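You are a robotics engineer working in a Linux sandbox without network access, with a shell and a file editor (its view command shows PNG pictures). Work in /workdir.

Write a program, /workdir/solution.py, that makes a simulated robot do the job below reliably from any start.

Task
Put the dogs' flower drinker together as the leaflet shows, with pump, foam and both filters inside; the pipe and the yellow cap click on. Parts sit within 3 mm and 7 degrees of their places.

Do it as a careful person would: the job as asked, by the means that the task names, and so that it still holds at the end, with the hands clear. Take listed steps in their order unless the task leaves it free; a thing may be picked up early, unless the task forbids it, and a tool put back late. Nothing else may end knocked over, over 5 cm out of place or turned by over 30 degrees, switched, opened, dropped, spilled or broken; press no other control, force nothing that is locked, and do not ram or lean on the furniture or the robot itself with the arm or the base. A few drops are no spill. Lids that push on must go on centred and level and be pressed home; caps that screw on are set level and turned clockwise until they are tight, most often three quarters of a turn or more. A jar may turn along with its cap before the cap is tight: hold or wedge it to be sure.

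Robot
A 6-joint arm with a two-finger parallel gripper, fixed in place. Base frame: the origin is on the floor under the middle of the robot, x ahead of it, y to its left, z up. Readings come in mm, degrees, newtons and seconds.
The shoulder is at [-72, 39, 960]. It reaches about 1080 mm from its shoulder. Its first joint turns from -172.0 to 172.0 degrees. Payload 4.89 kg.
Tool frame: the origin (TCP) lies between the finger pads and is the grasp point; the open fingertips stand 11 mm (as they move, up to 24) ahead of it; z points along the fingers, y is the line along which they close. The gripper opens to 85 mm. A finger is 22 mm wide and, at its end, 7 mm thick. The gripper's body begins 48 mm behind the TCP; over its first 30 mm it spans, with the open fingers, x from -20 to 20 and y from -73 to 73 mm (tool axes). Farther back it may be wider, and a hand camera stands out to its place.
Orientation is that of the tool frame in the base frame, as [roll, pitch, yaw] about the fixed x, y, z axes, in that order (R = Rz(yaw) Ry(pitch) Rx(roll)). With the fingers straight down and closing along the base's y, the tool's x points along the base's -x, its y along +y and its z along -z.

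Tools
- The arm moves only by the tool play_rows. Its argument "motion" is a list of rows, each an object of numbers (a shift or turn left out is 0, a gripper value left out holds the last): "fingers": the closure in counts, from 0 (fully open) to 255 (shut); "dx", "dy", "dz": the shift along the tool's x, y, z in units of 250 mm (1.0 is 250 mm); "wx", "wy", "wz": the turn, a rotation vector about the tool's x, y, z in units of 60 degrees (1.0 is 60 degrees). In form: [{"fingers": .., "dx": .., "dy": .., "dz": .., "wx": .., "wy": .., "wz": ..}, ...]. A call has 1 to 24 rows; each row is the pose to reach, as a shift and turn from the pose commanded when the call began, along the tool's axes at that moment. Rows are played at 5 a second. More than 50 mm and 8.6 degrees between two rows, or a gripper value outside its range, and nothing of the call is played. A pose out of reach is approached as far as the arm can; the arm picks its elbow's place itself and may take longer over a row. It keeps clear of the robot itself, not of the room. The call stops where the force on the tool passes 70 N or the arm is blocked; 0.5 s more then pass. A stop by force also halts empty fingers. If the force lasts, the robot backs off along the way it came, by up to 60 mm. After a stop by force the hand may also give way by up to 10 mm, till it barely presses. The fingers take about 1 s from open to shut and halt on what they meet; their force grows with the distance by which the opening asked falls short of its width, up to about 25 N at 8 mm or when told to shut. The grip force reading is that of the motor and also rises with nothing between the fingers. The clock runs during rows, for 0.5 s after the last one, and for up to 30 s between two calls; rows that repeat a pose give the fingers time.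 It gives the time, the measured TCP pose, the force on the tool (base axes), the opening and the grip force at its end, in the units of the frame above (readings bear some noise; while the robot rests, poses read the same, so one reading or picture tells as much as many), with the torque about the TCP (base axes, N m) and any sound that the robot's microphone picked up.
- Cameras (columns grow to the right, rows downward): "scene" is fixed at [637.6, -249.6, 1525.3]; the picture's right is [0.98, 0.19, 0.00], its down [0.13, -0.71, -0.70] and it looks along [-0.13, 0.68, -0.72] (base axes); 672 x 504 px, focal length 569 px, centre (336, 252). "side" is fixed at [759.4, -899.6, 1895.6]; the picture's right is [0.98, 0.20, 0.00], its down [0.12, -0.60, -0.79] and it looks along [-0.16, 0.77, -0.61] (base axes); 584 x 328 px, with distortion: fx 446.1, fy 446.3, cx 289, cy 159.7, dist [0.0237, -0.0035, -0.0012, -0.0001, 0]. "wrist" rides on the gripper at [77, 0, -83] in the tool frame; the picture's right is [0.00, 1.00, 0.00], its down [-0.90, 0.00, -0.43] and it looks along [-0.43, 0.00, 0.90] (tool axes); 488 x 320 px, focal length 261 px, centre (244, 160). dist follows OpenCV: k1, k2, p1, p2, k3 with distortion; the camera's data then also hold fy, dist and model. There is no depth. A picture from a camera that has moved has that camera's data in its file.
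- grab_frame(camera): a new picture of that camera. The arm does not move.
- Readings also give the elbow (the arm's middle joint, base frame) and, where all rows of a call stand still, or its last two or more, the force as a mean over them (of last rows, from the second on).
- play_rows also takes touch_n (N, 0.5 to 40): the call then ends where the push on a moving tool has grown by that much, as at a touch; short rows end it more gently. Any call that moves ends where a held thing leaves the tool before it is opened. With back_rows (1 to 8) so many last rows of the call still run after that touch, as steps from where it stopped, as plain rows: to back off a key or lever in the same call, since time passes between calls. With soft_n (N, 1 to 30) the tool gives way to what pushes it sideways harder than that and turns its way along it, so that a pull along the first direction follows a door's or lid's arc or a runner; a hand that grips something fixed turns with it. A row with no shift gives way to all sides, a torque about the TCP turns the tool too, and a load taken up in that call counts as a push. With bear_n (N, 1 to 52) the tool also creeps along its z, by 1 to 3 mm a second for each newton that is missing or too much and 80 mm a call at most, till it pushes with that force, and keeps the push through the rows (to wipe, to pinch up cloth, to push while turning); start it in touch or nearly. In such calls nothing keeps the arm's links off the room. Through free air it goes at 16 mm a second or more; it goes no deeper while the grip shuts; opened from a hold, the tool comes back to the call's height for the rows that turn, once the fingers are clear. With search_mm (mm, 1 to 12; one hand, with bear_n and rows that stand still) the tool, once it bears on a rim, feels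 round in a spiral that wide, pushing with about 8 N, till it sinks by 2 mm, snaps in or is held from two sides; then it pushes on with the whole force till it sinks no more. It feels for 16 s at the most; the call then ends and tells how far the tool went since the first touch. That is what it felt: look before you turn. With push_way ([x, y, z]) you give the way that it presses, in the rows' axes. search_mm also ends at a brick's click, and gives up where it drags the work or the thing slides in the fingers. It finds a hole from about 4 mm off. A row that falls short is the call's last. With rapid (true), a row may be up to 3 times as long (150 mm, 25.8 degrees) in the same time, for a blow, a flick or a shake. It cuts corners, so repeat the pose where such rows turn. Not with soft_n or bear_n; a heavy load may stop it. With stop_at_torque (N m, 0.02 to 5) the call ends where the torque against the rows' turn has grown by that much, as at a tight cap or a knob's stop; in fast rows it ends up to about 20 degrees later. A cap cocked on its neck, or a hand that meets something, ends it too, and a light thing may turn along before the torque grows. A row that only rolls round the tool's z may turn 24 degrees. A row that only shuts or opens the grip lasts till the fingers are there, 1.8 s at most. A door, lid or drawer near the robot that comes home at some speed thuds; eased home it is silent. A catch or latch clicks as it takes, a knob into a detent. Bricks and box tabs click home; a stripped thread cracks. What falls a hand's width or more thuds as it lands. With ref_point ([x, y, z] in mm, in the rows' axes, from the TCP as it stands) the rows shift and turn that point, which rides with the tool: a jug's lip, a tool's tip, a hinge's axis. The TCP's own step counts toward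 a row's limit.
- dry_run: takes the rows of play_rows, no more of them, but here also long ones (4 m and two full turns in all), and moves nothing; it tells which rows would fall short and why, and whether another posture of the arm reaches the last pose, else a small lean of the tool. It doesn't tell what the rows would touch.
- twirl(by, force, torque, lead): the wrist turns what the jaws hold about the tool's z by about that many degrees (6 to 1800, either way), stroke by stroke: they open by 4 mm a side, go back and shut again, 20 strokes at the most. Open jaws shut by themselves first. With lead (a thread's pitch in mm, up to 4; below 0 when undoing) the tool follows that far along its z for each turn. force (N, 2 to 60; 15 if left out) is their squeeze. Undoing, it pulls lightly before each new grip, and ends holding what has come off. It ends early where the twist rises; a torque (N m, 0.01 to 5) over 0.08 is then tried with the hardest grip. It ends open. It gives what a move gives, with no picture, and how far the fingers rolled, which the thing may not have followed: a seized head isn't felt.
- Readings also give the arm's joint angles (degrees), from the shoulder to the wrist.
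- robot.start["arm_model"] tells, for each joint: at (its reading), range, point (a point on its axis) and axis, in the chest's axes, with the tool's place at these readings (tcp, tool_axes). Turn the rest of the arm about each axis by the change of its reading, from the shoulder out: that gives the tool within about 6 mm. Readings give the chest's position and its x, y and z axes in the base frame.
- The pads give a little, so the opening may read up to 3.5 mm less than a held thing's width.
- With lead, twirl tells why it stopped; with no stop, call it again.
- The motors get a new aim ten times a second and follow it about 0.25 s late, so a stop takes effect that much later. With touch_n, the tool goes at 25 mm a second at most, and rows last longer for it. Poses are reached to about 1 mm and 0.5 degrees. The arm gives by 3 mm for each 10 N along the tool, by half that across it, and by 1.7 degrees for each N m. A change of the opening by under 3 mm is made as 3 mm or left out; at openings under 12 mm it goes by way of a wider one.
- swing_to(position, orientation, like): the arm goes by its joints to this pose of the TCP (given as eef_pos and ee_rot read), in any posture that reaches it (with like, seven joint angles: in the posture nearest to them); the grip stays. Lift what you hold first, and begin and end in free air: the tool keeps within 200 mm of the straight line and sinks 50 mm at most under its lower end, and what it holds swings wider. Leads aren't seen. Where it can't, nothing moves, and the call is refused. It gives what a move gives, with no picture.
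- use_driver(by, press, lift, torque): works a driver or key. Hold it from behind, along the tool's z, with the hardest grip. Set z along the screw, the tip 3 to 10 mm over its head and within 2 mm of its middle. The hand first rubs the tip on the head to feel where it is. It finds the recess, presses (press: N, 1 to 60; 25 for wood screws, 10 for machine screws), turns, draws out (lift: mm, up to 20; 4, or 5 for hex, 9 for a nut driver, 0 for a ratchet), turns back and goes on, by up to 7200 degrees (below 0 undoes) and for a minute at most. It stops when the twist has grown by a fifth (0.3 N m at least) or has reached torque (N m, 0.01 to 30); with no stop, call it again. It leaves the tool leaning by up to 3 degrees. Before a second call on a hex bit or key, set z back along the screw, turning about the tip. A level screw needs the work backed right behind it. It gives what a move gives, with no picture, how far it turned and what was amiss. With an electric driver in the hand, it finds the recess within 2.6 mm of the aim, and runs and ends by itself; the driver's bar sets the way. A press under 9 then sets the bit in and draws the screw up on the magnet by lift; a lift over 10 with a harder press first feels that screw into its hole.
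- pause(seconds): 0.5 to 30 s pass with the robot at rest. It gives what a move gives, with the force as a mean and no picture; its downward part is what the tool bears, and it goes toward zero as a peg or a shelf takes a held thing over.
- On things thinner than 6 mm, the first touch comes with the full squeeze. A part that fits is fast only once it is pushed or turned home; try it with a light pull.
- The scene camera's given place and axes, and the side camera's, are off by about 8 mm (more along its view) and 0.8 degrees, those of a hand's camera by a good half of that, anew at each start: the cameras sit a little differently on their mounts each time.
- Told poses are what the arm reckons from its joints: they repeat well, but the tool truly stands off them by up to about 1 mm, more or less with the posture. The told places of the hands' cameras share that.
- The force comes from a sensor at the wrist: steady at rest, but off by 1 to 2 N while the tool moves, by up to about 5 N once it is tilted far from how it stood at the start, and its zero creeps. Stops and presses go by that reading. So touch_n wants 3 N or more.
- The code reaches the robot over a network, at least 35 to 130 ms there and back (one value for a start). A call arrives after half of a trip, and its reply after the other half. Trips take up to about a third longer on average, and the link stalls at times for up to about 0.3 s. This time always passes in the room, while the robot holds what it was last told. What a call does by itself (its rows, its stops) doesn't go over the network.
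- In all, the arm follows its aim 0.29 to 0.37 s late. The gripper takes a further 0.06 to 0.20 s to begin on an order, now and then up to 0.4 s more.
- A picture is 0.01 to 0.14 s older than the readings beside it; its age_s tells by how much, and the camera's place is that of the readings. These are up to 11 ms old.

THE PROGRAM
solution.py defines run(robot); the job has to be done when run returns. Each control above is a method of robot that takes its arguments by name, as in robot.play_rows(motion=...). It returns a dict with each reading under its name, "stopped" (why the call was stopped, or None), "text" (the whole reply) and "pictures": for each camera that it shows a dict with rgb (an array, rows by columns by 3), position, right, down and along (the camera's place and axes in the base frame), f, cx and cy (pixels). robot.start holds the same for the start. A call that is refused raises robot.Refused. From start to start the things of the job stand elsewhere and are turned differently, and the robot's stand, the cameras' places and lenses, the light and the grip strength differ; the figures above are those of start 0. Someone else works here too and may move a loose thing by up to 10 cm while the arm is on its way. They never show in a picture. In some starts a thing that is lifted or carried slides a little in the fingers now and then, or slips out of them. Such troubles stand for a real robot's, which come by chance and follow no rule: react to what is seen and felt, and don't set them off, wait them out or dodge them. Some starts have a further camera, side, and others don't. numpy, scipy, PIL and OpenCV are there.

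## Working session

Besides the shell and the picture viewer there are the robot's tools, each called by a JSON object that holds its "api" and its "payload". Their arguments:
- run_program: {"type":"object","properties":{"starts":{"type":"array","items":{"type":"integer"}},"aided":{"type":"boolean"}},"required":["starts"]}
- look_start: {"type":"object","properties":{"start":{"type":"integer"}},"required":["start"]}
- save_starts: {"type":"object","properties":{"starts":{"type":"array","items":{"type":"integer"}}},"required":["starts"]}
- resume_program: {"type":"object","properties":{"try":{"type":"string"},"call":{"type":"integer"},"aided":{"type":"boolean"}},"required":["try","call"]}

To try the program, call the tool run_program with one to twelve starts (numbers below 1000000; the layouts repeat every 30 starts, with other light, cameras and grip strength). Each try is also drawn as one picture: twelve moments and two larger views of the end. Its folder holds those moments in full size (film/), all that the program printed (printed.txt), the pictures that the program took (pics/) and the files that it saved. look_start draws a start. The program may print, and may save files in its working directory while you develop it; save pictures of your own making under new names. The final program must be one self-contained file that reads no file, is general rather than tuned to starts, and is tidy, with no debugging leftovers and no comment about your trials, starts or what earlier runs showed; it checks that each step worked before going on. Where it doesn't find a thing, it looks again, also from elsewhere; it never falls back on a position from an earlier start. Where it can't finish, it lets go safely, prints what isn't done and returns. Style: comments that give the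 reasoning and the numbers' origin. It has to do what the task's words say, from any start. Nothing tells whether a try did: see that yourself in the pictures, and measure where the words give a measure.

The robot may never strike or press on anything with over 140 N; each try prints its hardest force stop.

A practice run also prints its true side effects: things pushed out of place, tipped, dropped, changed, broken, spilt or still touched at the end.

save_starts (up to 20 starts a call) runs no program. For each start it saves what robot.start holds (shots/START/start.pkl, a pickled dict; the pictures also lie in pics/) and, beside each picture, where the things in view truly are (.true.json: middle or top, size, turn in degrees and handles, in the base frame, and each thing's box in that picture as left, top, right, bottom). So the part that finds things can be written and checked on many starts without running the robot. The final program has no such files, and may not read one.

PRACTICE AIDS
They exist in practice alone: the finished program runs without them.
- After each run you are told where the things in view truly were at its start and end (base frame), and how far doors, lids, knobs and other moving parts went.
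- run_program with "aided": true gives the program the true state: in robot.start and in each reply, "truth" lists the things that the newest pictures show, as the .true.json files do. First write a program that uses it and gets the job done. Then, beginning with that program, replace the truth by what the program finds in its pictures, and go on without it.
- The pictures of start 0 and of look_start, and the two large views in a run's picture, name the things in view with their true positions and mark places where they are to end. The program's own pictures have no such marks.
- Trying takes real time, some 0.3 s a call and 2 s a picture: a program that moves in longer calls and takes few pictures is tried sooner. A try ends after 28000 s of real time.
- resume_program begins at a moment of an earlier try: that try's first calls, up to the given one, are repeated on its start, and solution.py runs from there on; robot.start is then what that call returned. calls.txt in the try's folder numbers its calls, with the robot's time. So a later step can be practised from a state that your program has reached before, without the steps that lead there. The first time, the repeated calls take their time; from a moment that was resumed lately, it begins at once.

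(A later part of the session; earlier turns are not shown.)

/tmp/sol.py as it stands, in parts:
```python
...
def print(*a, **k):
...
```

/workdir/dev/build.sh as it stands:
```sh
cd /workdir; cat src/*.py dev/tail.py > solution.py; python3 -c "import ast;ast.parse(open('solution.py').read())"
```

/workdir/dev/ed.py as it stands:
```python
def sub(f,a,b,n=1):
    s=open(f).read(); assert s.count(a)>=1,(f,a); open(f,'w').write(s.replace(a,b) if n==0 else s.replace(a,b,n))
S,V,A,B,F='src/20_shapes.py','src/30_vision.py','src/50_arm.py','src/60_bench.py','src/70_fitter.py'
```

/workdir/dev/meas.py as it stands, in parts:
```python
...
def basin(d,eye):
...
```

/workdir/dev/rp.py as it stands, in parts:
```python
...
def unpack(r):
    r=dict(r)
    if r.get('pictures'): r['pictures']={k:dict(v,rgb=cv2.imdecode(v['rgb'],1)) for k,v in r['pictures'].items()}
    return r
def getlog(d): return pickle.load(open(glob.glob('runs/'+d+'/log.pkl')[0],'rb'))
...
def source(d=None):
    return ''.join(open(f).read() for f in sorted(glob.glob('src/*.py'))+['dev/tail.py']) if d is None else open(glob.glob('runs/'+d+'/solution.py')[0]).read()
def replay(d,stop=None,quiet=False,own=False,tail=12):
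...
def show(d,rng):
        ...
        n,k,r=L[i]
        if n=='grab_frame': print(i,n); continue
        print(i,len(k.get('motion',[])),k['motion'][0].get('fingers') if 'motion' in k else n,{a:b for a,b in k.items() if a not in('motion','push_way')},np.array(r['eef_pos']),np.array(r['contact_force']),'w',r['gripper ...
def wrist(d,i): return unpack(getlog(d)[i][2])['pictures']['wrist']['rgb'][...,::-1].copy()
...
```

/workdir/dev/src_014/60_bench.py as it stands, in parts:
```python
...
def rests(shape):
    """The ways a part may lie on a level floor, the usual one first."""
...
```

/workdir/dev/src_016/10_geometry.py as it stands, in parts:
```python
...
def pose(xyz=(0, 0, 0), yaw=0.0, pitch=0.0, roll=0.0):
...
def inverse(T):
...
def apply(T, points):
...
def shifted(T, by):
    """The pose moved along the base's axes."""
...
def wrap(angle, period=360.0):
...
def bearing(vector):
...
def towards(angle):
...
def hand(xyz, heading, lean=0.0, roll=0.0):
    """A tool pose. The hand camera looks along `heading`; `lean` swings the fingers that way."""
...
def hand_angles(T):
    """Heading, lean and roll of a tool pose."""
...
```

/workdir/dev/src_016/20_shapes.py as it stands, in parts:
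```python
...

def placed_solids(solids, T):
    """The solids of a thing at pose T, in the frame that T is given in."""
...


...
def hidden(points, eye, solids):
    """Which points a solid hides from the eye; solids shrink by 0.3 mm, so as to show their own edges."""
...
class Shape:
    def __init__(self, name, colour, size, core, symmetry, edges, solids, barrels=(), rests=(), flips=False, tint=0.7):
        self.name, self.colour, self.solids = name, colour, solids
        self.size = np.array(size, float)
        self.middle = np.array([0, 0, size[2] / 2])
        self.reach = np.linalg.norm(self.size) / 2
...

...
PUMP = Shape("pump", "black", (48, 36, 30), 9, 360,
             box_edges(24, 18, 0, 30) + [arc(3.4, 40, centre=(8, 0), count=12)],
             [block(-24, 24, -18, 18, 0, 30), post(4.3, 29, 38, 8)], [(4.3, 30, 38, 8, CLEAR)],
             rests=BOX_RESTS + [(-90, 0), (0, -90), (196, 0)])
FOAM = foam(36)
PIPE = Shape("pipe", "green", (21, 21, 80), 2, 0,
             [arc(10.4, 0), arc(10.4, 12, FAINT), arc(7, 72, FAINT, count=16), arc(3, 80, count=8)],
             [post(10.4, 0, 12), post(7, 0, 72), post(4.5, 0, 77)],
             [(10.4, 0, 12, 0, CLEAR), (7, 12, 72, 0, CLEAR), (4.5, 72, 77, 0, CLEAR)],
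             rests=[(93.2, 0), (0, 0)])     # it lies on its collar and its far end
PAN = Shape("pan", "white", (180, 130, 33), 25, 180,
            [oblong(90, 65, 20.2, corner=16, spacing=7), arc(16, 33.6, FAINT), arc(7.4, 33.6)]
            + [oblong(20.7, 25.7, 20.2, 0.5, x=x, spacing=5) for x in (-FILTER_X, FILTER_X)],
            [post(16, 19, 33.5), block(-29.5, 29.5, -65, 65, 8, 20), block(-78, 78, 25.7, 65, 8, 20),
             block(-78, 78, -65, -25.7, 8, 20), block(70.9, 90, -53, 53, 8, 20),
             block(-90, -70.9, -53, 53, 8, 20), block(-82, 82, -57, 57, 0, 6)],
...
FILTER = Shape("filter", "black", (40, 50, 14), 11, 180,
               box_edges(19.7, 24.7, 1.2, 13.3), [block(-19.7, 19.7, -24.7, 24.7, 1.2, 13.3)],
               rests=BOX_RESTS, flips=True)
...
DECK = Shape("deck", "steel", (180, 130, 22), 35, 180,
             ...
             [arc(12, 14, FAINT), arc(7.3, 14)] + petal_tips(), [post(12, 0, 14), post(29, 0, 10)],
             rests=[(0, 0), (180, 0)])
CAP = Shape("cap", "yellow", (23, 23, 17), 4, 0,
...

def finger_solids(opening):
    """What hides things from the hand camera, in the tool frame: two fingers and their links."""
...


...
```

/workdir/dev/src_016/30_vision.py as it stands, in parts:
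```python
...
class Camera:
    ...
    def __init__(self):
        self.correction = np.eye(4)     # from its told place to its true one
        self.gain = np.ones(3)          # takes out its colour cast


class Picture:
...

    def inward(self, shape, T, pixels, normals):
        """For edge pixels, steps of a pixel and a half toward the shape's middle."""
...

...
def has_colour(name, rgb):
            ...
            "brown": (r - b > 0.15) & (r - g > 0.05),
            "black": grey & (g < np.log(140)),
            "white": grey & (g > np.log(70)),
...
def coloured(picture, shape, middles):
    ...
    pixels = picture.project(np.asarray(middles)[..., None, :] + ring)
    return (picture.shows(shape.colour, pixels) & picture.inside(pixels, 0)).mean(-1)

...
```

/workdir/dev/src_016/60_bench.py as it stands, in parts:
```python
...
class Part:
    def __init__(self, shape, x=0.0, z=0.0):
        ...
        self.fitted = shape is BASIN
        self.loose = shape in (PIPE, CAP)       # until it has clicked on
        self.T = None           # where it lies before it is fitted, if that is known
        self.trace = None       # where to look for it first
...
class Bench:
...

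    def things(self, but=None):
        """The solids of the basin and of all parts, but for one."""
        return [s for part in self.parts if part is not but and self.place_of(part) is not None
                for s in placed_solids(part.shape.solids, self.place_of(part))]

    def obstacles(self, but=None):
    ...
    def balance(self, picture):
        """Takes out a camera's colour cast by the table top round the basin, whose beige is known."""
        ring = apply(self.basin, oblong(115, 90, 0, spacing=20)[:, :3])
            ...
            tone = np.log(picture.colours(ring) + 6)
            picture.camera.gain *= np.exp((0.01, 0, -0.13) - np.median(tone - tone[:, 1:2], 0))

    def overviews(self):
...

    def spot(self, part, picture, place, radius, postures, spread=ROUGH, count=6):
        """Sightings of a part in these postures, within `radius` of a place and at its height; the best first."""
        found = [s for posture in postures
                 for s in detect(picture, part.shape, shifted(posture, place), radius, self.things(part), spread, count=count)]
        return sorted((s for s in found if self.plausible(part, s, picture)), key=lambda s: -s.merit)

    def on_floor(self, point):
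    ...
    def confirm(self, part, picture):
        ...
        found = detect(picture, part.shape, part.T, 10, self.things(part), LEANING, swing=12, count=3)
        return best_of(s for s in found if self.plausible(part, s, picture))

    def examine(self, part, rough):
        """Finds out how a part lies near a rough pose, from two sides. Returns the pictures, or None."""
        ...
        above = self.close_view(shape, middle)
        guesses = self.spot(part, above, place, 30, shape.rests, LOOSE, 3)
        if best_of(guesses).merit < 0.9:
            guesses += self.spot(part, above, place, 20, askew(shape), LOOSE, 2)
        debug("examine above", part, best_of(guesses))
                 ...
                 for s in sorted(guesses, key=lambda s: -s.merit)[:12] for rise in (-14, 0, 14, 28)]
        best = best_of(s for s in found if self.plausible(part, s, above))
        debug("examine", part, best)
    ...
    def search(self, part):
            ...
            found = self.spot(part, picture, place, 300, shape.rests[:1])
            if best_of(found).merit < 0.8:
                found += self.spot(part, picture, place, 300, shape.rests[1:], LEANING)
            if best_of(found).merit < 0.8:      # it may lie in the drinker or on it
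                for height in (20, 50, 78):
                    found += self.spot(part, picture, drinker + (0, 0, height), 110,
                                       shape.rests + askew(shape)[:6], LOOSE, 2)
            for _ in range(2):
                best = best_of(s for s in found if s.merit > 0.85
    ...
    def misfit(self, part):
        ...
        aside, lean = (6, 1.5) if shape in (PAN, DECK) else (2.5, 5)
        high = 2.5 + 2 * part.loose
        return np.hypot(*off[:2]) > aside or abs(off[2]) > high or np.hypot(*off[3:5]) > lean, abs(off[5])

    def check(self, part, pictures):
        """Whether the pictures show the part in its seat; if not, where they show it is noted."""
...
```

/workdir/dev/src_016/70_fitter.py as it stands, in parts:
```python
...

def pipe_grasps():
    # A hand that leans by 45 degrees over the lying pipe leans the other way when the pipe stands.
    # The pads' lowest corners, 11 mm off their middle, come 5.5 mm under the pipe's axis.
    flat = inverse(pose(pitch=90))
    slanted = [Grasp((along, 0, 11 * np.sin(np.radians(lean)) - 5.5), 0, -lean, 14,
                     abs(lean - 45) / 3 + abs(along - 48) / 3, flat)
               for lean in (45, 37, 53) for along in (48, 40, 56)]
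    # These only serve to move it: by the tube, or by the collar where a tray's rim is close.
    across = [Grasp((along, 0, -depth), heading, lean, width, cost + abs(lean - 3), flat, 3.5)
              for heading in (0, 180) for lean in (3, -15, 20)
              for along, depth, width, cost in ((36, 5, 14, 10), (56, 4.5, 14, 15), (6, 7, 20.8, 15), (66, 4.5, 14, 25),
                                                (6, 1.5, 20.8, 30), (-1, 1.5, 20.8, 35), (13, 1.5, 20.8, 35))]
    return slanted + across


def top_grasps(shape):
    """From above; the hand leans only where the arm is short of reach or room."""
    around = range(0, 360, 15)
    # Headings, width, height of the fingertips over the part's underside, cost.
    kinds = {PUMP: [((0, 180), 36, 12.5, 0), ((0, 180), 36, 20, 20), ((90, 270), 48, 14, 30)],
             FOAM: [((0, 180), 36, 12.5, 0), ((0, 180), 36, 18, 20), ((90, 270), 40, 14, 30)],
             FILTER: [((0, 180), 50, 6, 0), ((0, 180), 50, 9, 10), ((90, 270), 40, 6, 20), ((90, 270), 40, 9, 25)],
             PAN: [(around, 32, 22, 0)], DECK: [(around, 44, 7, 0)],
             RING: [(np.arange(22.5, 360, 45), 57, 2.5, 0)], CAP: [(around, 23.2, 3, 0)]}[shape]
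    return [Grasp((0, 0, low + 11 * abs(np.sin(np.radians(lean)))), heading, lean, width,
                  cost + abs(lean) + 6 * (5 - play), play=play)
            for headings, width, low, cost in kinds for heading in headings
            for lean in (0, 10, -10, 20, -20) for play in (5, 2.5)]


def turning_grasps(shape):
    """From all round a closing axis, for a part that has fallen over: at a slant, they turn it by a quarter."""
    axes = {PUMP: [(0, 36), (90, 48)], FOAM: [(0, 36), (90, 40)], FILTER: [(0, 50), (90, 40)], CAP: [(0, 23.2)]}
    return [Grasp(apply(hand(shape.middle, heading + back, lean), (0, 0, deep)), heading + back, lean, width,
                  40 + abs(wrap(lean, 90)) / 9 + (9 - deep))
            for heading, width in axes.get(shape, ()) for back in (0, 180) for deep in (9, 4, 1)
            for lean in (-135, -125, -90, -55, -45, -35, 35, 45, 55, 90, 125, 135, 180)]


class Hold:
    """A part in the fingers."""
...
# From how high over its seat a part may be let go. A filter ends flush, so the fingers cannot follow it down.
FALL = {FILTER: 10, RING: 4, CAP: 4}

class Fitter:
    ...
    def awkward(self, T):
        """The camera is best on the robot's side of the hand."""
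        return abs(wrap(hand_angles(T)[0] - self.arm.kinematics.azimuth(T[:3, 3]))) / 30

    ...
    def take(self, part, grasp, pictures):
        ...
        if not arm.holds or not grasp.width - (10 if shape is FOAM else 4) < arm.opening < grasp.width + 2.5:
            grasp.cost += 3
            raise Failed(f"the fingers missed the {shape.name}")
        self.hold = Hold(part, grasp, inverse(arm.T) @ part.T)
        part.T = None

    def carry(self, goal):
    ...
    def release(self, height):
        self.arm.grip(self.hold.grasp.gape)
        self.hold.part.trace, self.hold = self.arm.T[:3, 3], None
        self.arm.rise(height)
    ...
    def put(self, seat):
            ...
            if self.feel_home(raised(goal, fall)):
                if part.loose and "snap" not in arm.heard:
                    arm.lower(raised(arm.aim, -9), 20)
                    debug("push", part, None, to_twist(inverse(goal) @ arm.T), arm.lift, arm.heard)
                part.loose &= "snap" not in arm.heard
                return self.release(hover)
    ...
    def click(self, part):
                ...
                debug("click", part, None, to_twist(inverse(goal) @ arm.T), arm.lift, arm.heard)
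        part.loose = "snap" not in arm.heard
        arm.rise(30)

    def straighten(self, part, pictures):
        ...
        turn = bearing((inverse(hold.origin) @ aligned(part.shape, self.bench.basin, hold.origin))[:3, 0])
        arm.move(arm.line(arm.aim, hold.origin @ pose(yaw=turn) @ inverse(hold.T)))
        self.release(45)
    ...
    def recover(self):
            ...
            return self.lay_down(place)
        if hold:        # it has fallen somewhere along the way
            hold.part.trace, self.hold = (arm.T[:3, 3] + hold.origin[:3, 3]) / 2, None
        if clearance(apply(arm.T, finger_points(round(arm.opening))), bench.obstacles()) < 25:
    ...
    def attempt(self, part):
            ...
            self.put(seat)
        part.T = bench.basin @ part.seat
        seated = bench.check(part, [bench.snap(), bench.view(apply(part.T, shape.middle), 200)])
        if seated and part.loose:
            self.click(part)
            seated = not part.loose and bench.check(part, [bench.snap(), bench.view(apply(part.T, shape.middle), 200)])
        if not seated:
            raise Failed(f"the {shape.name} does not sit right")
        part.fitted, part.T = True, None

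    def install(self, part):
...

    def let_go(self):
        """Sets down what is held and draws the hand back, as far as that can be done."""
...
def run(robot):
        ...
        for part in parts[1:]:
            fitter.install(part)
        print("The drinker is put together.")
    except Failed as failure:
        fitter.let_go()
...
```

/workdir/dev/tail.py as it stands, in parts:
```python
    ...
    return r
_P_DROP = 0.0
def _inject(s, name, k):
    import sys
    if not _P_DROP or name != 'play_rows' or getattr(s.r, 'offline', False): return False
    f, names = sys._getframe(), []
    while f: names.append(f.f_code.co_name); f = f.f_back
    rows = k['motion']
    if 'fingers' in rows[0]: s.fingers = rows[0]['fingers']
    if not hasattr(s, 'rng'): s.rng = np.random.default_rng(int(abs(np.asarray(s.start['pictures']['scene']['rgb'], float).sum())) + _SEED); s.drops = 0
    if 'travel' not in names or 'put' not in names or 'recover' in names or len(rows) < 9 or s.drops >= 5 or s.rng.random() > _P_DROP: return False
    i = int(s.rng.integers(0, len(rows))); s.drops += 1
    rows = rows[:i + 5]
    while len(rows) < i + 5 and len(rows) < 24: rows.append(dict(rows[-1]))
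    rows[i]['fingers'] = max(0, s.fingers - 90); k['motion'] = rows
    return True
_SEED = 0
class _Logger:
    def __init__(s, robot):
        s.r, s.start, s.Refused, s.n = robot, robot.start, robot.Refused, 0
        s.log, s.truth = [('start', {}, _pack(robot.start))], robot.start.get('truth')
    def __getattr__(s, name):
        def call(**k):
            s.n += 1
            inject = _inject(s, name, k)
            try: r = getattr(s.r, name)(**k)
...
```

```bash
cd /workdir && export OMP_NUM_THREADS=1 && cat > /tmp/e.py <<'E'
import sys; sys.path[:0]=['dev']
from ed import *
sub(V,'''            "black": grey & (g < np.log(140)),''','''            "black": grey & (r - b < 0.085) & (g < np.log(120)),     # the table stays beige in the shade''')
sub(V,'''        self.gain = np.ones(3)          # takes out its colour cast''','''        self.gain = np.ones(3)          # evens out its brightness and colour cast''')
sub(V,'''    def inward(self, shape, T, pixels, normals):''','''    def covers(self, solids, pixels):
        """Which pixels look at one of the solids."""
        far = 3000 * np.c_[(pixels - self.centre) / self.f, np.ones(len(pixels))]
        return hidden(apply(self.place, far), self.place[:3, 3], solids)

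    def inward(self, shape, T, pixels, normals):''')
sub(B,'''        """Takes out a camera's colour cast by the table top round the basin, whose beige is known."""''','''        """Evens out a camera's colours by the table top round the basin, whose beige is known."""''')
sub(B,'''            picture.camera.gain *= np.exp((0.01, 0, -0.13) - np.median(tone - tone[:, 1:2], 0))''','''            picture.camera.gain *= np.exp((0.01, 0, -0.13) - np.median(tone - tone[:, 1:2], 0))
            picture.camera.gain *= 165 / np.exp(np.percentile(tone[:, 1], 85))      # by its unshaded side''')
sub(B,'''    def spot(self, part, picture, place, radius, postures, spread=ROUGH, count=6):
        """Sightings of a part in these postures, within `radius` of a place and at its height; the best first."""
        found = [s for posture in postures
                 for s in detect(picture, part.shape, shifted(posture, place), radius, self.things(part), spread, count=count)]
        return sorted((s for s in found if self.plausible(part, s, picture)), key=lambda s: -s.merit)
''','''    def stands_out(self, part, T, picture):
        """0 to 1: how far a part's colour ends at its outline, and is not just that of its twin."""
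        shape = part.shape
        if shape.colour in ("white", "steel"):      # too much else is grey
            return 1.0
        _, pixels, normals, _ = picture.edges_of(shape, T, self.things(part))
        step = 2 * picture.inward(shape, T, pixels, normals)
        twins = self.things(part, [shape.colour])
        known = self.things(part, [shape.colour, "steel"]) + placed_solids(shape.solids, T) + picture.fingers
        if picture.covers(twins, pixels + step).sum() >= 0.8 * len(pixels):
            return 0.0
        beyond = (pixels - step)[~picture.covers(known, pixels - step)]
        return 1 - picture.shows(shape.colour, beyond).sum() / max(len(beyond), 10)

    def sift(self, part, sightings, pictures):
        """The sightings of a part that can be true, the best first."""
        kept = [s for s in sightings if s.merit > 0.3 and self.plausible(part, s, pictures[0])]
        for sighting in kept:
            sighting.merit *= np.mean([self.stands_out(part, sighting.T, picture) for picture in pictures])
        return sorted(kept, key=lambda s: -s.merit)

    def spot(self, part, picture, place, radius, postures, spread=ROUGH, count=6):
        """Sightings of a part in these postures, within `radius` of a place and at its height."""
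        things = self.things(part)
        found = [s for posture in postures
                 for s in detect(picture, part.shape, shifted(posture, place), radius, things, spread, count=count)]
        return self.sift(part, found, [picture])
''')
sub(B,'''    def things(self, but=None):
        """The solids of the basin and of all parts, but for one."""
        return [s for part in self.parts if part is not but and self.place_of(part) is not None
                for s in placed_solids(part.shape.solids, self.place_of(part))]
''','''    def things(self, but=None, colours=None):
        """The solids of the basin and of all parts (of these colours), but for one."""
        return [s for part in self.parts if part is not but and self.place_of(part) is not None
                and (colours is None or part.shape.colour in colours)
                for s in placed_solids(part.shape.solids, self.place_of(part))]
''')
sub(B,'''        return best_of(s for s in found if self.plausible(part, s, picture))

    def examine''','''        return best_of(self.sift(part, found, [picture]))

    def examine''')
sub(B,'''        guesses = self.spot(part, above, place, 30, shape.rests, LOOSE, 3)
        if best_of(guesses).merit < 0.9:
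            guesses += self.spot(part, above, place, 20, askew(shape), LOOSE, 2)''','''        guesses = self.spot(part, above, place, 45, shape.rests, LOOSE, 3)
        if best_of(guesses).merit < 0.9:
            guesses += self.spot(part, above, place, 45, askew(shape), LOOSE, 3)''')
sub(B,'''        best = best_of(s for s in found if self.plausible(part, s, above))''','''        best = best_of(self.sift(part, found, pictures))''')
sub(F,'''        return abs(wrap(hand_angles(T)[0] - self.arm.kinematics.azimuth(T[:3, 3]))) / 30''','''        return abs(wrap(bearing(-T[:3, 0]) - self.arm.kinematics.azimuth(T[:3, 3]))) / 30''')
sub(F,'''(arm.T[:3, 3] + hold.origin[:3, 3]) / 2, None''','''arm.T[:3, 3], None''')
sub(F,'''        if hold:        # it has fallen somewhere along the way''','''        if hold:        # the arm stops as soon as a part falls''')
E
python3 /tmp/e.py; cat > /tmp/t.py <<'E'
import sys; sys.path[:0]=['dev']
from rp import *
import time
g=replay('016_start13',stop=106,tail=3); b=g['bench']; L=getlog('016_start13')
print(b.cameras['wrist'].gain*100)
def pic(i):
    r=unpack(L[i][2]); rr=[x for x in L[:i] if x[0]!='grab_frame'][-1][2]
    T=g['pose'](rr['eef_pos'],*rr['ee_rot'][::-1])
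    return g['Picture'](r['pictures']['wrist'],b.cameras['wrist'],g['placed_solids'](g['finger_solids'](rr['gripper_width']),T))
part=b.parts[5]; sh=part.shape
def rep(n,F):
    print(n,[('%.2f'%s.merit,g['apply'](s.T,sh.middle).round(),round(g['tilt'](s.T))) for s in sorted(F,key=lambda s:-s.merit)[:3]])
def wide(i,place):
    p=pic(i); t=time.time()
    rep('%d flat'%i,b.spot(part,p,place,300,sh.rests[:1])); rep('  rests',b.spot(part,p,place,300,sh.rests[1:],g['LEANING']))
    rep('  askew',b.spot(part,p,place,300,g['askew'](sh),g['LOOSE'],2))
    rep('  drinker',sum([b.spot(part,p,b.basin[:3,3]+(0,0,h),110,sh.rests+g['askew'](sh)[:6],g['LOOSE'],2) for h in (20,50,78)],[])); print('  t',time.time()-t)
print('truth 750,227,760 tilt 32')
for i in (106,121,133): wide(i,np.array([800,200,744.]))
b.parts[5].fitted=True; part=b.parts[6]; part.T=None
print('truth 751,494,814 tilt 20')
for i in (182,190): wide(i,np.array([713,461,744.]))
E
python3 /tmp/t.py
```

```text
[103] Trying again: a move was stopped in row 11: the held thing left the tool; the commanded pose is now the measured one.
-> End('end')
[100] grip filter 50.0 [-55.5  -0.    0. ] [-0.9  0.9 -0.6] 10
[103] >> stopped in row 11: the held thing left the tool; the command | None
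[103] !! Trying again: a move was stopped in row 11: the held thing left the tool; the commanded pose is now the measured one.
[88.6 95.1 99.6]
truth 750,227,760 tilt 32
106 flat [('0.54', array([990., 302., 753.]), 0), ('0.53', array([990., 296., 752.]), 0)]
  rests [('0.52', array([754., 226., 763.]), 91), ('0.48', array([755., 226., 763.]), 91), ('0.42', array([755., 226., 763.]), 88)]
  askew [('0.97', array([749., 226., 758.]), 27), ('0.95', array([748., 226., 764.]), 13), ('0.94', array([748., 226., 764.]), 13)]
  drinker []
  t 5.8737897872924805
121 flat [('0.48', array([990., 301., 752.]), 0), ('0.44', array([991., 294., 751.]), 0), ('0.39', array([990., 301., 752.]), 0)]
  rests [('0.71', array([936., 280., 768.]), 91), ('0.56', array([934., 279., 769.]), 90), ('0.51', array([949., 279., 764.]), 90)]
  askew [('0.99', array([749., 227., 758.]), 29), ('0.99', array([749., 227., 758.]), 30), ('0.90', array([746., 226., 762.]), 127)]
  drinker []
  t 8.332310676574707
133 flat [('0.65', array([992., 303., 752.]), 0), ('0.62', array([992., 295., 752.]), 0), ('0.61', array([992., 295., 752.]), 0)]
  rests [('0.48', array([981., 274., 764.]), 90), ('0.46', array([981., 275., 764.]), 90)]
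  askew [('0.87', array([749., 226., 759.]), 7), ('0.87', array([749., 226., 759.]), 7), ('0.87', array([749., 226., 760.]), 11)]
  drinker []
  t 6.138466835021973
truth 751,494,814 tilt 20
182 flat []
  rests []
  askew [('0.23', array([891., 592., 759.]), 16), ('0.18', array([894., 588., 758.]), 19), ('0.15', array([893., 587., 758.]), 14)]
  drinker [('0.80', array([748., 483., 833.]), 6), ('0.77', array([748., 483., 833.]), 5), ('0.77', array([670., 432., 810.]), 20)]
  t 14.43104863166809
190 flat [('0.50', array([928., 261., 752.]), 0), ('0.35', array([964., 299., 751.]), 0)]
  rests []
  askew [('0.55', array([906., 273., 761.]), 19), ('0.55', array([905., 273., 762.]), 20), ('0.51', array([968., 317., 771.]), 91)]
  drinker [('0.87', array([744., 485., 835.]), 72), ('0.85', array([741., 484., 841.]), 20), ('0.83', array([741., 484., 837.]), 18)]
  t 20.1988627910614
```

```bash
cd /workdir && export OMP_NUM_THREADS=1 && cat > /tmp/e.py <<'E'
import sys; sys.path[:0]=['dev']
from ed import *
s=open(B).read()
a=s.index('        _, pixels, normals, _ = picture.edges_of(shape, T, self.things(part))'); b=s.index('    def sift(')
s=s[:a]+'''        _, pixels, normals, _ = picture.edges_of(shape, T, self.things(part))
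        if len(pixels) < 10:
            return 0.0
        step = 2 * picture.inward(shape, T, pixels, normals)
        twins = self.things(part, shape.colour)
        inner, outer = pixels + step, pixels - step
        outer = outer[~picture.covers(twins + placed_solids(shape.solids, T) + picture.fingers, outer)]
        # Shaded steel passes for black too, but is far lighter than a black part beside it.
        lightest = np.percentile(picture.soft[picture.index(inner)][:, 1], 85)
        spilt = picture.shows(shape.colour, outer) & (picture.soft[picture.index(outer)][:, 1] < 1.5 * lightest)
        return (1 - spilt.sum() / max(len(outer), 10)) * min(1.0, 2.5 * (1 - picture.covers(twins, inner).mean()))

'''+s[b:]
open(B,'w').write(s)
sub(B,'''    def things(self, but=None, colours=None):
        """The solids of the basin and of all parts (of these colours), but for one."""
        return [s for part in self.parts if part is not but and self.place_of(part) is not None
                and (colours is None or part.shape.colour in colours)
''','''    def things(self, but=None, colour=None):
        """The solids of the basin and of all parts (or those of a colour), but for one."""
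        return [s for part in self.parts
                if part is not but and self.place_of(part) is not None and colour in (None, part.shape.colour)
''')
sub(B,'''            if best_of(found).merit < 0.8:
                found += self.spot(part, picture, place, 300, shape.rests[1:], LEANING)
            if best_of(found).merit < 0.8:      # it may lie in the drinker or on it
                for height in (20, 50, 78):
                    found += self.spot(part, picture, drinker + (0, 0, height), 110,
                                       shape.rests + askew(shape)[:6], LOOSE, 2)
''','''            if best_of(found).merit < 0.85:
                found += self.spot(part, picture, place, 300, shape.rests[1:] + askew(shape), LOOSE, 2)
            for height in (20, 50, 72):     # it may lie in the drinker or on it
                if best_of(found).merit < 0.85:
                    found += self.spot(part, picture, drinker + (0, 0, height), 110, shape.rests + askew(shape), LOOSE, 2)
''')
# clicks
sub(B,'''        self.loose = shape in (PIPE, CAP)       # until it has clicked on
''','''        self.clicks, self.clicked = shape in (PIPE, CAP), False
''')
sub(B,'''        high = 2.5 + 2 * part.loose
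        return np.hypot(*off[:2]) > aside or abs(off[2]) > high or np.hypot(*off[3:5]) > lean, abs(off[5])''',
'''        high = 4.5 if part.clicks else 2.5      # the click takes the last 2 mm
        if part.clicked:                        # then it is either home or has come off again
            aside, high, lean = 8, 8, 20
        return np.hypot(*off[:2]) > aside or abs(off[2]) > high or np.hypot(*off[3:5]) > lean, abs(off[5])''')
sub(F,'''                if part.loose and "snap" not in arm.heard:''','''                if part.clicks and "snap" not in arm.heard:''')
sub(F,'''                part.loose &= "snap" not in arm.heard''','''                part.clicked = part.clicks and "snap" in arm.heard''')
sub(F,'''        part.loose = "snap" not in arm.heard
''','''        part.clicked = "snap" in arm.heard
''')
sub(F,'''        part.T = bench.basin @ part.seat
        seated = bench.check(part, [bench.snap(), bench.view(apply(part.T, shape.middle), 200)])
        if seated and part.loose:
            self.click(part)
            seated = not part.loose and bench.check(part, [bench.snap(), bench.view(apply(part.T, shape.middle), 200)])
        if not seated:
            raise Failed(f"the {shape.name} does not sit right")
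        part.fitted, part.T = True, None
''','''        seated = bench.check(part, bench.seat_views(part))
        if seated and part.clicks and not part.clicked:
            self.click(part)
            seated = part.clicked and bench.check(part, bench.seat_views(part))
        if not seated:
            raise Failed(f"the {shape.name} does not sit right")
        part.fitted = True
''')
sub(B,'''    def check(self, part, pictures):''','''    def seat_views(self, part):
        """Two pictures of a part's seat: from where the hand is, and from straight above."""
        part.T = self.basin @ part.seat
        return [self.snap(), self.view(apply(part.T, part.shape.middle), 200)]

    def check(self, part, pictures):''')
sub(F,'''    def let_go(self):''','''    def review(self):
        """Deck and daisy turn freely on the pipe, so the work on top of them may have turned them."""
        bench = self.bench
        for part in (p for p in bench.parts if p.shape in (DECK, RING)):
            for _ in range(4):
                pictures = bench.seat_views(part)
                part.fitted = bench.check(part, pictures)
                if part.fitted:
                    break
                off, turned = bench.misfit(part)
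                if not off and turned > 4.5:
                    self.straighten(part, pictures)
            else:
                raise Failed(f"the {part.shape.name} does not sit right any more")

    def let_go(self):''')
sub(F,'''            fitter.install(part)
        print''','''            fitter.install(part)
        fitter.review()
        print''')
sub(F,'''            grasp.cost += 3
            raise Failed(f"the fingers missed the {shape.name}")
        self.hold = Hold(part, grasp, inverse(arm.T) @ part.T)
        part.T = None
''','''            grasp.cost, part.T = grasp.cost + 3, None
            raise Failed(f"the fingers missed the {shape.name}")
        self.hold = Hold(part, grasp, inverse(arm.T) @ part.T)
        part.T, part.clicked = None, False
''')
# grasps
s=open(F).read()
a=s.index('def pipe_grasps'); b=s.index('class Hold')
s=s[:a]+'''def pipe_grasps():
    """Given for the pipe as it lies, with x along it; `roll` goes round it, for one that leans or stands."""
    grasps = []
    for roll in range(0, 360, 20):
        frame, cost = pose(yaw=roll) @ pose(pitch=-90), abs(wrap(roll)) / 2
        # A hand that leans by 45 degrees over the lying pipe leans the other way when the pipe stands.
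        # The pads' lowest corners, 11 mm off their middle, come 5.5 mm under the pipe's axis.
        grasps += [Grasp((along, 0, 11 * np.sin(np.radians(lean)) - 5.5), 0, -lean, 14,
                         cost + abs(lean - 45) / 3 + abs(along - 48) / 3, frame)
                   for lean in (45, 37, 53) for along in (48, 40, 56)]
        # These only serve to move it: by the tube, or by the collar where a wall is close.
        holds = ((36, 5, 14, 10), (56, 4.5, 14, 15), (6, 7, 20.8, 15), (66, 4.5, 14, 25),
                 (6, 1.5, 20.8, 30), (-1, 1.5, 20.8, 35), (13, 1.5, 20.8, 35))
        grasps += [Grasp((along, 0, -depth), heading, lean, width, cost + more + abs(lean - 3), frame, 3.5)
                   for heading in (0, 180) for lean in (3, -15, 20, -35, 40) for along, depth, width, more in holds
                   if cost < 25]
    return grasps


def top_grasps(shape):
    """From above and as deep as can be, since parts slide by some 5 mm. The hand leans, grips higher
    or grips off the middle only where it is short of reach or room."""
    around, block_sides = range(0, 360, 15), (0, -9, 9)
    # Headings with their width and cost; heights of the fingertips over the part's underside; offsets.
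    ways, lows, offsets = {
        PUMP: ([((0, 180), 36, 0), ((90, 270), 48, 30)], (12.5, 20), block_sides),
        FOAM: ([((0, 180), 36, 0), ((90, 270), 40, 30)], (12.5, 18), block_sides),
        FILTER: ([((0, 180), 50, 0), ((90, 270), 40, 20)], (4, 6, 8.5), block_sides),
        PAN: ([(around, 32, 0)], (22,), (0,)),
        DECK: ([(around, 44, 0)], (7,), (0,)),
        RING: ([(np.arange(22.5, 360, 45), 57, 0)], (2.5,), (0,)),
        CAP: ([(around, 23.2, 0)], (3,), (0,))}[shape]
    return [Grasp(aside * towards(heading) + (0, 0, low + 11 * abs(np.sin(np.radians(lean)))), heading, lean, width,
                  cost + 4 * (low - lows[0]) + 3 * abs(aside) + abs(lean) + 6 * (5 - play), play=play)
            for headings, width, cost in ways for heading in headings for low in lows for aside in offsets
            for lean in (0, 10, -10, 20, -20) for play in (5, 2.5)]


def turning_grasps(shape):
    """From all round a closing axis, for a part that has fallen over: at a slant, they turn it by a quarter."""
    axes = {PUMP: [(0, 36), (90, 48)], FOAM: [(0, 36), (90, 40)], FILTER: [(0, 50), (90, 40)],
            RING: [(22.5, 57)], CAP: [(0, 23.2)]}
    return [Grasp(apply(hand(shape.middle, heading + back, lean), (0, 0, deep)), heading + back, lean, width,
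                  40 + abs(wrap(lean, 90)) / 9 + 2 * (9 - deep))
            for heading, width in axes.get(shape, ()) for back in (0, 180) for deep in (9, 4, 1, -3)
            for lean in (-135, -125, -90, -55, -45, -35, 35, 45, 55, 90, 125, 135, 180)]


'''+s[b:]
open(F,'w').write(s)
sub(F,'FALL = {FILTER: 10,','FALL = {FILTER: 12,')
sub(S,'''             rests=[(0, 0), (180, 0)])''','''             rests=[(0, 0), (-67.5, 90), (180, 0)])     # on edge, it stands on two petals''')
E
python3 /tmp/e.py; python3 /tmp/t.py | tail -28 | cut -c1-200; grep -n "loose" src/*.py | head
```

```text
[88.6 95.1 99.6]
truth 750,227,760 tilt 32
106 flat [('0.43', array([990., 302., 753.]), 0), ('0.38', array([990., 296., 752.]), 0)]
  rests [('0.54', array([754., 226., 763.]), 91), ('0.51', array([755., 226., 763.]), 91), ('0.43', array([755., 226., 763.]), 88)]
  askew [('0.97', array([749., 226., 758.]), 27), ('0.95', array([748., 226., 764.]), 13), ('0.94', array([746., 225., 762.]), 53)]
  drinker []
  t 6.3545379638671875
121 flat [('0.09', array([991., 294., 751.]), 0), ('0.07', array([990., 301., 752.]), 0), ('0.07', array([990., 301., 752.]), 0)]
  rests [('0.34', array([757., 216., 769.]), 90), ('0.26', array([936., 280., 768.]), 91), ('0.18', array([934., 279., 769.]), 90)]
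  askew [('0.99', array([749., 227., 758.]), 29), ('0.99', array([749., 227., 758.]), 30), ('0.92', array([746., 226., 762.]), 127)]
  drinker []
  t 8.496105670928955
133 flat [('0.31', array([992., 303., 752.]), 0), ('0.28', array([991., 302., 753.]), 0), ('0.26', array([992., 295., 752.]), 0)]
  rests [('0.29', array([981., 274., 764.]), 90), ('0.27', array([981., 275., 764.]), 90)]
  askew [('0.87', array([749., 226., 759.]), 7), ('0.87', array([749., 226., 759.]), 7), ('0.87', array([749., 226., 760.]), 11)]
  drinker []
  t 6.139141798019409
truth 751,494,814 tilt 20
182 flat []
  rests []
  askew [('0.23', array([891., 592., 759.]), 16), ('0.18', array([894., 588., 758.]), 19), ('0.15', array([893., 587., 758.]), 14)]
  drinker [('0.81', array([748., 483., 833.]), 6), ('0.78', array([749., 493., 814.]), 19), ('0.77', array([749., 494., 814.]), 19)]
  t 14.582819700241089
190 flat [('0.21', array([928., 261., 752.]), 0), ('0.00', array([964., 299., 751.]), 0)]
  rests []
  askew [('0.38', array([804., 738., 774.]), 93), ('0.35', array([805., 735., 771.]), 93), ('0.25', array([814., 741., 769.]), 106)]
  drinker [('0.87', array([744., 485., 835.]), 72), ('0.85', array([741., 484., 841.]), 20), ('0.83', array([741., 484., 837.]), 18)]
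  t 20.006736993789673
src/60_bench.py:206:    # ---- The loose parts ----
src/60_bench.py:333:        """Finds a loose part and checks on its neighbours. Returns the close pictures that show it."""
src/60_bench.py:365:        """Fixes a loose part's pose from close pictures; the last one has the say on where it lies."""
```

```bash
cd /workdir && export OMP_NUM_THREADS=1 && cat > /tmp/e.py <<'E'
import sys; sys.path[:0]=['dev']
from ed import *
sub(F,'''        arm.move(arm.line(arm.aim, hold.origin @ pose(yaw=turn) @ inverse(hold.T)))''','''        arm.play(arm.line(arm.aim, hold.origin @ pose(yaw=turn) @ inverse(hold.T)))''')
s=open('dev/tail.py').read()
a=s.index('_P_DROP = 0.0'); b=s.index('_SEED = 0')
s=s[:a]+'''_P_DROP = 0.0
_ONLY = None
def _inject(s, name, k):
    import sys
    if not _P_DROP or name != 'play_rows' or getattr(s.r, 'offline', False): return False
    f, names, part = sys._getframe(), [], None
    while f:
        names.append(f.f_code.co_name)
        if f.f_code.co_name == 'put': part = f.f_locals.get('part')
        f = f.f_back
    rows = k['motion']
    if 'fingers' in rows[0]: s.fingers = rows[0]['fingers']
    if 'rng' not in s.__dict__: s.rng = np.random.default_rng(int(abs(np.asarray(s.start['pictures']['scene']['rgb'], float).sum())) + _SEED); s.drops = {}
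    if part is None or 'recover' in names or 'release' in names or 'press' in names or 'refind_drinker' in names or s.drops.get(id(part), 0) >= 1: return False
    if _ONLY and part.shape.name not in _ONLY: return False
    hit = np.flatnonzero(s.rng.random(len(rows)) < _P_DROP * (0.4 if 'touch_n' in k else 1))
    if not len(hit): return False
    i = int(hit[0]); s.drops[id(part)] = s.drops.get(id(part), 0) + 1
    rows = rows[:i + 3]
    rows += [dict(rows[-1]) for _ in range(min(2, 24 - len(rows)))]
    rows[i]['fingers'] = max(0, s.fingers - 70); k['motion'] = rows
    _OUT.append('[%d] ======== INJECT %s row %d of %s' % (s.n, part.shape.name, i, 'lower' if 'touch_n' in k else 'travel' if 'travel' in names else 'other'))
    return True
'''+s[b:]
open('dev/tail.py','w').write(s)
E
python3 /tmp/e.py; sed -i 's/^_P_DROP = .*/_P_DROP = 0.035/' dev/tail.py; sh dev/build.sh; rm -rf dev/src_017; cp -r src dev/src_017; python3 - <<'E'
import sys; sys.path[:0]=['dev']
from rp import *
import time
t=time.time(); g=replay('016_start6',tail=6); print(time.time()-t)
E
```

```text
-> End('diverged at 39: play_rows vs grab_frame')
[28] held firm foam m0.79 s0.84 c1.38 v0.70 at [566.  517.9 836.9] err [ 0.  -0.1 -0.1] tilt 1/0 [ 0.4  0.3 -0.4  0.  -0.  -0. ]
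[28] follow basin m0.33 s0.71 c2.09 v0.35 at [613.6 482.9 770.3] err [ 0.6 -0.1 -0.7] tilt 0/0 [ 1.4  0.3  0.  -0.   0.   0.3] False
[30] down foam [ 0.   0.1 -0.3 -0.1 -0.   0.2] 1.4 
[35] follow basin m0.82 s0.82 c1.73 v0.83 at [612.7 483.3 770.3] err [-0.3  0.3 -0.7] tilt 0/0 [-0.9 -0.2  0.  -0.  -0.  -0.2] False
[35] seated foam m0.96 s0.96 c1.43 v1.00 at [566.  517.5 763.6] err [-1.   0.5  0.6] tilt 0/2 [-0.7 -0.7  1.3 -1.2  1.7  0.1]
[37] search pump m0.59 s0.95 c0.62 v1.00 at [284.7 621.9 760. ] err [-0.3 -0.1 -4. ] tilt 0/4
31.88031005859375
```

```bash
cd /workdir && export OMP_NUM_THREADS=1 && cat > /tmp/t.py <<'E'
import sys; sys.path[:0]=['dev']
from rp import *
import io,contextlib
for d in sys.argv[1:]:
    with contextlib.redirect_stdout(io.StringIO()): g=replay(d,stop=60)
    print(d,(g['bench'].cameras['wrist'].gain*100).round(),[' '.join(l.split()[1:7:1][:5]) for l in g['_OUT'] if ('pump' in l or 'filter' in l) and ' m' in l and 'firm' not in l])
E
(python3 /tmp/t.py 016_start6 016_start5 016_start13 016_start14 014_start3 > /tmp/o1 2>&1 &  python3 /tmp/t.py 014_start4 014_start9 014_start11 014_start12 012_start16 012_start29 > /tmp/o2 2>&1; wait); cat /tmp/o1 /tmp/o2
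python3 - <<'E'
import sys; sys.path[:0]=['dev']
from rp import *
d='016_start6'
ims=[wrist(d,i) for i in (17,37,39)]
cv2.imwrite('v/a.png',np.hstack(ims))
E
```

```text
016_start6 [ 93. 104. 110.] ['survey pump m0.55 s0.97 c0.57', 'survey filter m0.74 s1.00 c0.74', 'survey filter m0.72 s0.86 c0.84', 'refresh pump m0.43 s0.90 c0.57', 'search pump m0.59 s0.95 c0.62']
016_start5 [104. 106. 108.] ['survey pump m0.94 s0.94 c1.31', 'survey filter m0.97 s0.97 c1.13', 'survey filter m0.94 s0.94 c1.09', 'close pump m0.95 s0.95 c1.22', 'settle pump m0.95 s0.95 c1.01', 'held slid pump m0.76 s0.91', 'seated pump m0.95 s0.95 c1.39']
016_start13 [ 89.  95. 100.] ['survey pump m0.93 s0.93 c1.12', 'survey filter m0.98 s1.00 c0.98', 'survey filter m0.92 s1.00 c0.92', 'close pump m0.90 s0.90 c1.06', 'settle pump m0.98 s0.98 c1.00', 'held slid pump m0.72 s0.89', 'seated pump m0.98 s0.98 c1.36']
016_start14 [113. 123. 128.] ['survey pump m0.80 s0.80 c1.14', 'survey filter m0.98 s0.98 c1.04', 'survey filter m0.83 s0.94 c0.88', 'close pump m0.91 s0.91 c1.29', 'settle pump m0.96 s0.96 c1.01', 'held slid pump m0.66 s0.85', 'seated pump m0.89 s0.89 c1.34']
014_start3 [ 92.  97. 101.] ['survey pump m0.99 s0.99 c1.16', 'survey filter m1.00 s1.00 c1.16', 'survey filter m0.96 s0.96 c1.05', 'close pump m0.99 s0.99 c1.01', 'settle pump m0.93 s0.97 c0.96', 'held slid pump m0.65 s0.91', 'seated pump m0.96 s0.96 c1.34']
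014_start4 [113. 118. 120.] ['survey pump m0.97 s0.97 c1.17', 'survey filter m1.00 s1.00 c1.04', 'survey filter m0.94 s0.96 c0.98']
014_start9 [109. 118. 121.] ['survey pump m0.97 s0.97 c1.22', 'survey filter m0.98 s0.98 c1.23', 'survey filter m0.97 s0.97 c1.01']
014_start11 [69. 73. 74.] ['survey pump m0.70 s0.98 c0.71', 'survey filter m1.00 s1.00 c1.04', 'survey filter m0.89 s0.98 c0.91']
014_start12 [106. 115. 118.] ['survey pump m0.92 s0.92 c1.00', 'survey filter m1.00 s1.00 c1.03', 'survey filter m0.96 s0.96 c1.00', 'close pump m0.99 s0.99 c1.10', 'settle pump m0.88 s0.95 c0.92', '!! Trying again: the fingers', 'search pump m0.90 s0.99 c0.90', 'examine above pump m0.97 s0.99']
012_start16 [113. 120. 124.] ['survey pump m0.82 s0.82 c1.25', 'survey filter m0.97 s0.97 c1.02', 'survey filter m0.95 s0.95 c1.15', 'close pump m0.97 s0.97 c1.11', 'settle pump m0.86 s0.89 c0.97', 'held slid pump m0.41 s0.76', 'seated pump m0.95 s0.95 c1.24']
012_start29 [ 99. 105. 105.] ['survey pump m0.94 s0.98 c0.95', 'survey filter m0.97 s1.00 c0.97', 'survey filter m0.93 s0.99 c0.94', 'close pump m0.98 s0.98 c1.23', 'settle pump m0.98 s0.98 c1.01', 'held slid pump m0.58 s0.77', 'seated pump m0.96 s0.96 c1.34']
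```

```bash
cd /workdir && export OMP_NUM_THREADS=1 && cat > /tmp/e.py <<'E'
import sys; sys.path[:0]=['dev']
from ed import *
sub(V,'''            "black": grey & (r - b < 0.085) & (g < np.log(120)),     # the table stays beige in the shade''','''            "black": grey & (g < np.log(140)),
            "pure black": grey & (r - b < 0.1) & (g < np.log(125)),     # the table stays beige in the shade''')
sub(V,'''    return (picture.shows(shape.colour, pixels) & picture.inside(pixels, 0)).mean(-1)''','''    return (picture.shows(shape.pure_colour, pixels) & picture.inside(pixels, 0)).mean(-1)''')
sub(S,'''        self.size = np.array(size, float)
''','''        self.pure_colour = "pure black" if colour == "black" else colour    # away from its blurred edges
        self.size = np.array(size, float)
''')
sub(B,'''        spilt = picture.shows(shape.colour, outer)''','''        spilt = picture.shows(shape.pure_colour, outer)''')
E
python3 /tmp/e.py
(python3 /tmp/t.py 016_start6 016_start14 > /tmp/o1 2>&1 &  python3 /tmp/t.py 014_start11 012_start16 > /tmp/o2 2>&1; wait); cat /tmp/o1 /tmp/o2
cat > /tmp/t2.py <<'E'
import sys; sys.path[:0]=['dev']
from rp import *
import time
g=replay('016_start13',stop=106,tail=1); b=g['bench']; L=getlog('016_start13')
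def pic(i):
    r=unpack(L[i][2]); rr=[x for x in L[:i] if x[0]!='grab_frame'][-1][2]
    T=g['pose'](rr['eef_pos'],*rr['ee_rot'][::-1])
    return g['Picture'](r['pictures']['wrist'],b.cameras['wrist'],g['placed_solids'](g['finger_solids'](rr['gripper_width']),T))
part=b.parts[5]; sh=part.shape
def rep(n,F):
    print(n,[('%.2f'%s.merit,g['apply'](s.T,sh.middle).round(),round(g['tilt'](s.T))) for s in sorted(F,key=lambda s:-s.merit)[:3]])
def wide(i,place):
    p=pic(i); t=time.time()
    rep('%d flat'%i,b.spot(part,p,place,300,sh.rests[:1]))
    rep('  askew',b.spot(part,p,place,300,sh.rests[1:]+g['askew'](sh),g['LOOSE'],2))
    rep('  drinker',sum([b.spot(part,p,b.basin[:3,3]+(0,0,h),110,sh.rests+g['askew'](sh),g['LOOSE'],2) for h in (20,50,72)],[])); print('  t',time.time()-t)
print('truth 750,227,760 tilt 32')
for i in (121,): wide(i,np.array([800,200,744.]))
b.parts[5].fitted=True; part=b.parts[6]; part.T=None
print('truth 751,494,814 tilt 20')
for i in (182,190): wide(i,np.array([713,461,744.]))
E
python3 /tmp/t2.py | tail -14 | cut -c1-200
```

```text
016_start6 [ 93. 104. 110.] ['survey pump m0.97 s0.97 c1.13', 'survey filter m1.00 s1.00 c1.43', 'survey filter m0.86 s0.86 c1.40', 'close pump m0.96 s0.96 c1.36', 'settle pump m1.00 s1.00 c1.01', 'held slid pump m0.70 s0.90', 'seated pump m0.90 s0.90 c1.37']
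016_start14 [113. 123. 128.] ['survey pump m0.79 s0.79 c1.43', 'survey filter m0.98 s0.98 c1.39', 'survey filter m0.94 s0.94 c1.40', 'close pump m0.91 s0.91 c1.43', 'settle pump m0.96 s0.96 c1.13', 'held slid pump m0.75 s0.85', 'seated pump m0.89 s0.89 c1.34']
014_start11 [69. 73. 74.] ['survey pump m0.98 s0.98 c1.32', 'survey filter m1.00 s1.00 c1.37', 'survey filter m0.98 s0.98 c1.43']
012_start16 [113. 120. 124.] ['survey pump m0.82 s0.82 c1.43', 'survey filter m0.97 s0.97 c1.43', 'survey filter m0.95 s0.95 c1.43', 'close pump m0.97 s0.97 c1.42', 'settle pump m0.89 s0.89 c1.02', 'held slid pump m0.49 s0.76', 'seated pump m0.95 s0.95 c1.24']
truth 750,227,760 tilt 32
121 flat [('0.38', array([946., 249., 752.]), 0), ('0.07', array([990., 301., 752.]), 0)]
  askew [('0.99', array([749., 227., 758.]), 29), ('0.99', array([749., 227., 758.]), 30), ('0.92', array([746., 226., 762.]), 127)]
  drinker []
  t 10.998143672943115
truth 751,494,814 tilt 20
182 flat [('0.18', array([895., 603., 751.]), 0), ('0.12', array([897., 593., 751.]), 0), ('0.10', array([899., 594., 751.]), 0)]
  askew [('0.30', array([936., 548., 772.]), 93), ('0.27', array([877., 581., 760.]), 18), ('0.24', array([877., 581., 760.]), 18)]
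  drinker [('0.86', array([748., 481., 835.]), 18), ('0.86', array([748., 481., 835.]), 18), ('0.81', array([744., 481., 834.]), 85)]
  t 24.9866623878479
190 flat []
  askew [('0.51', array([886., 591., 764.]), 91), ('0.45', array([883., 590., 769.]), 84), ('0.38', array([804., 738., 774.]), 93)]
  drinker [('0.84', array([745., 486., 833.]), 71), ('0.81', array([745., 485., 832.]), 73), ('0.79', array([743., 485., 832.]), 109)]
  t 34.320467948913574
```

```bash
cd /workdir && sh dev/build.sh; rm -rf dev/src_017; cp -r src dev/src_017
```

```text
(no output)
```

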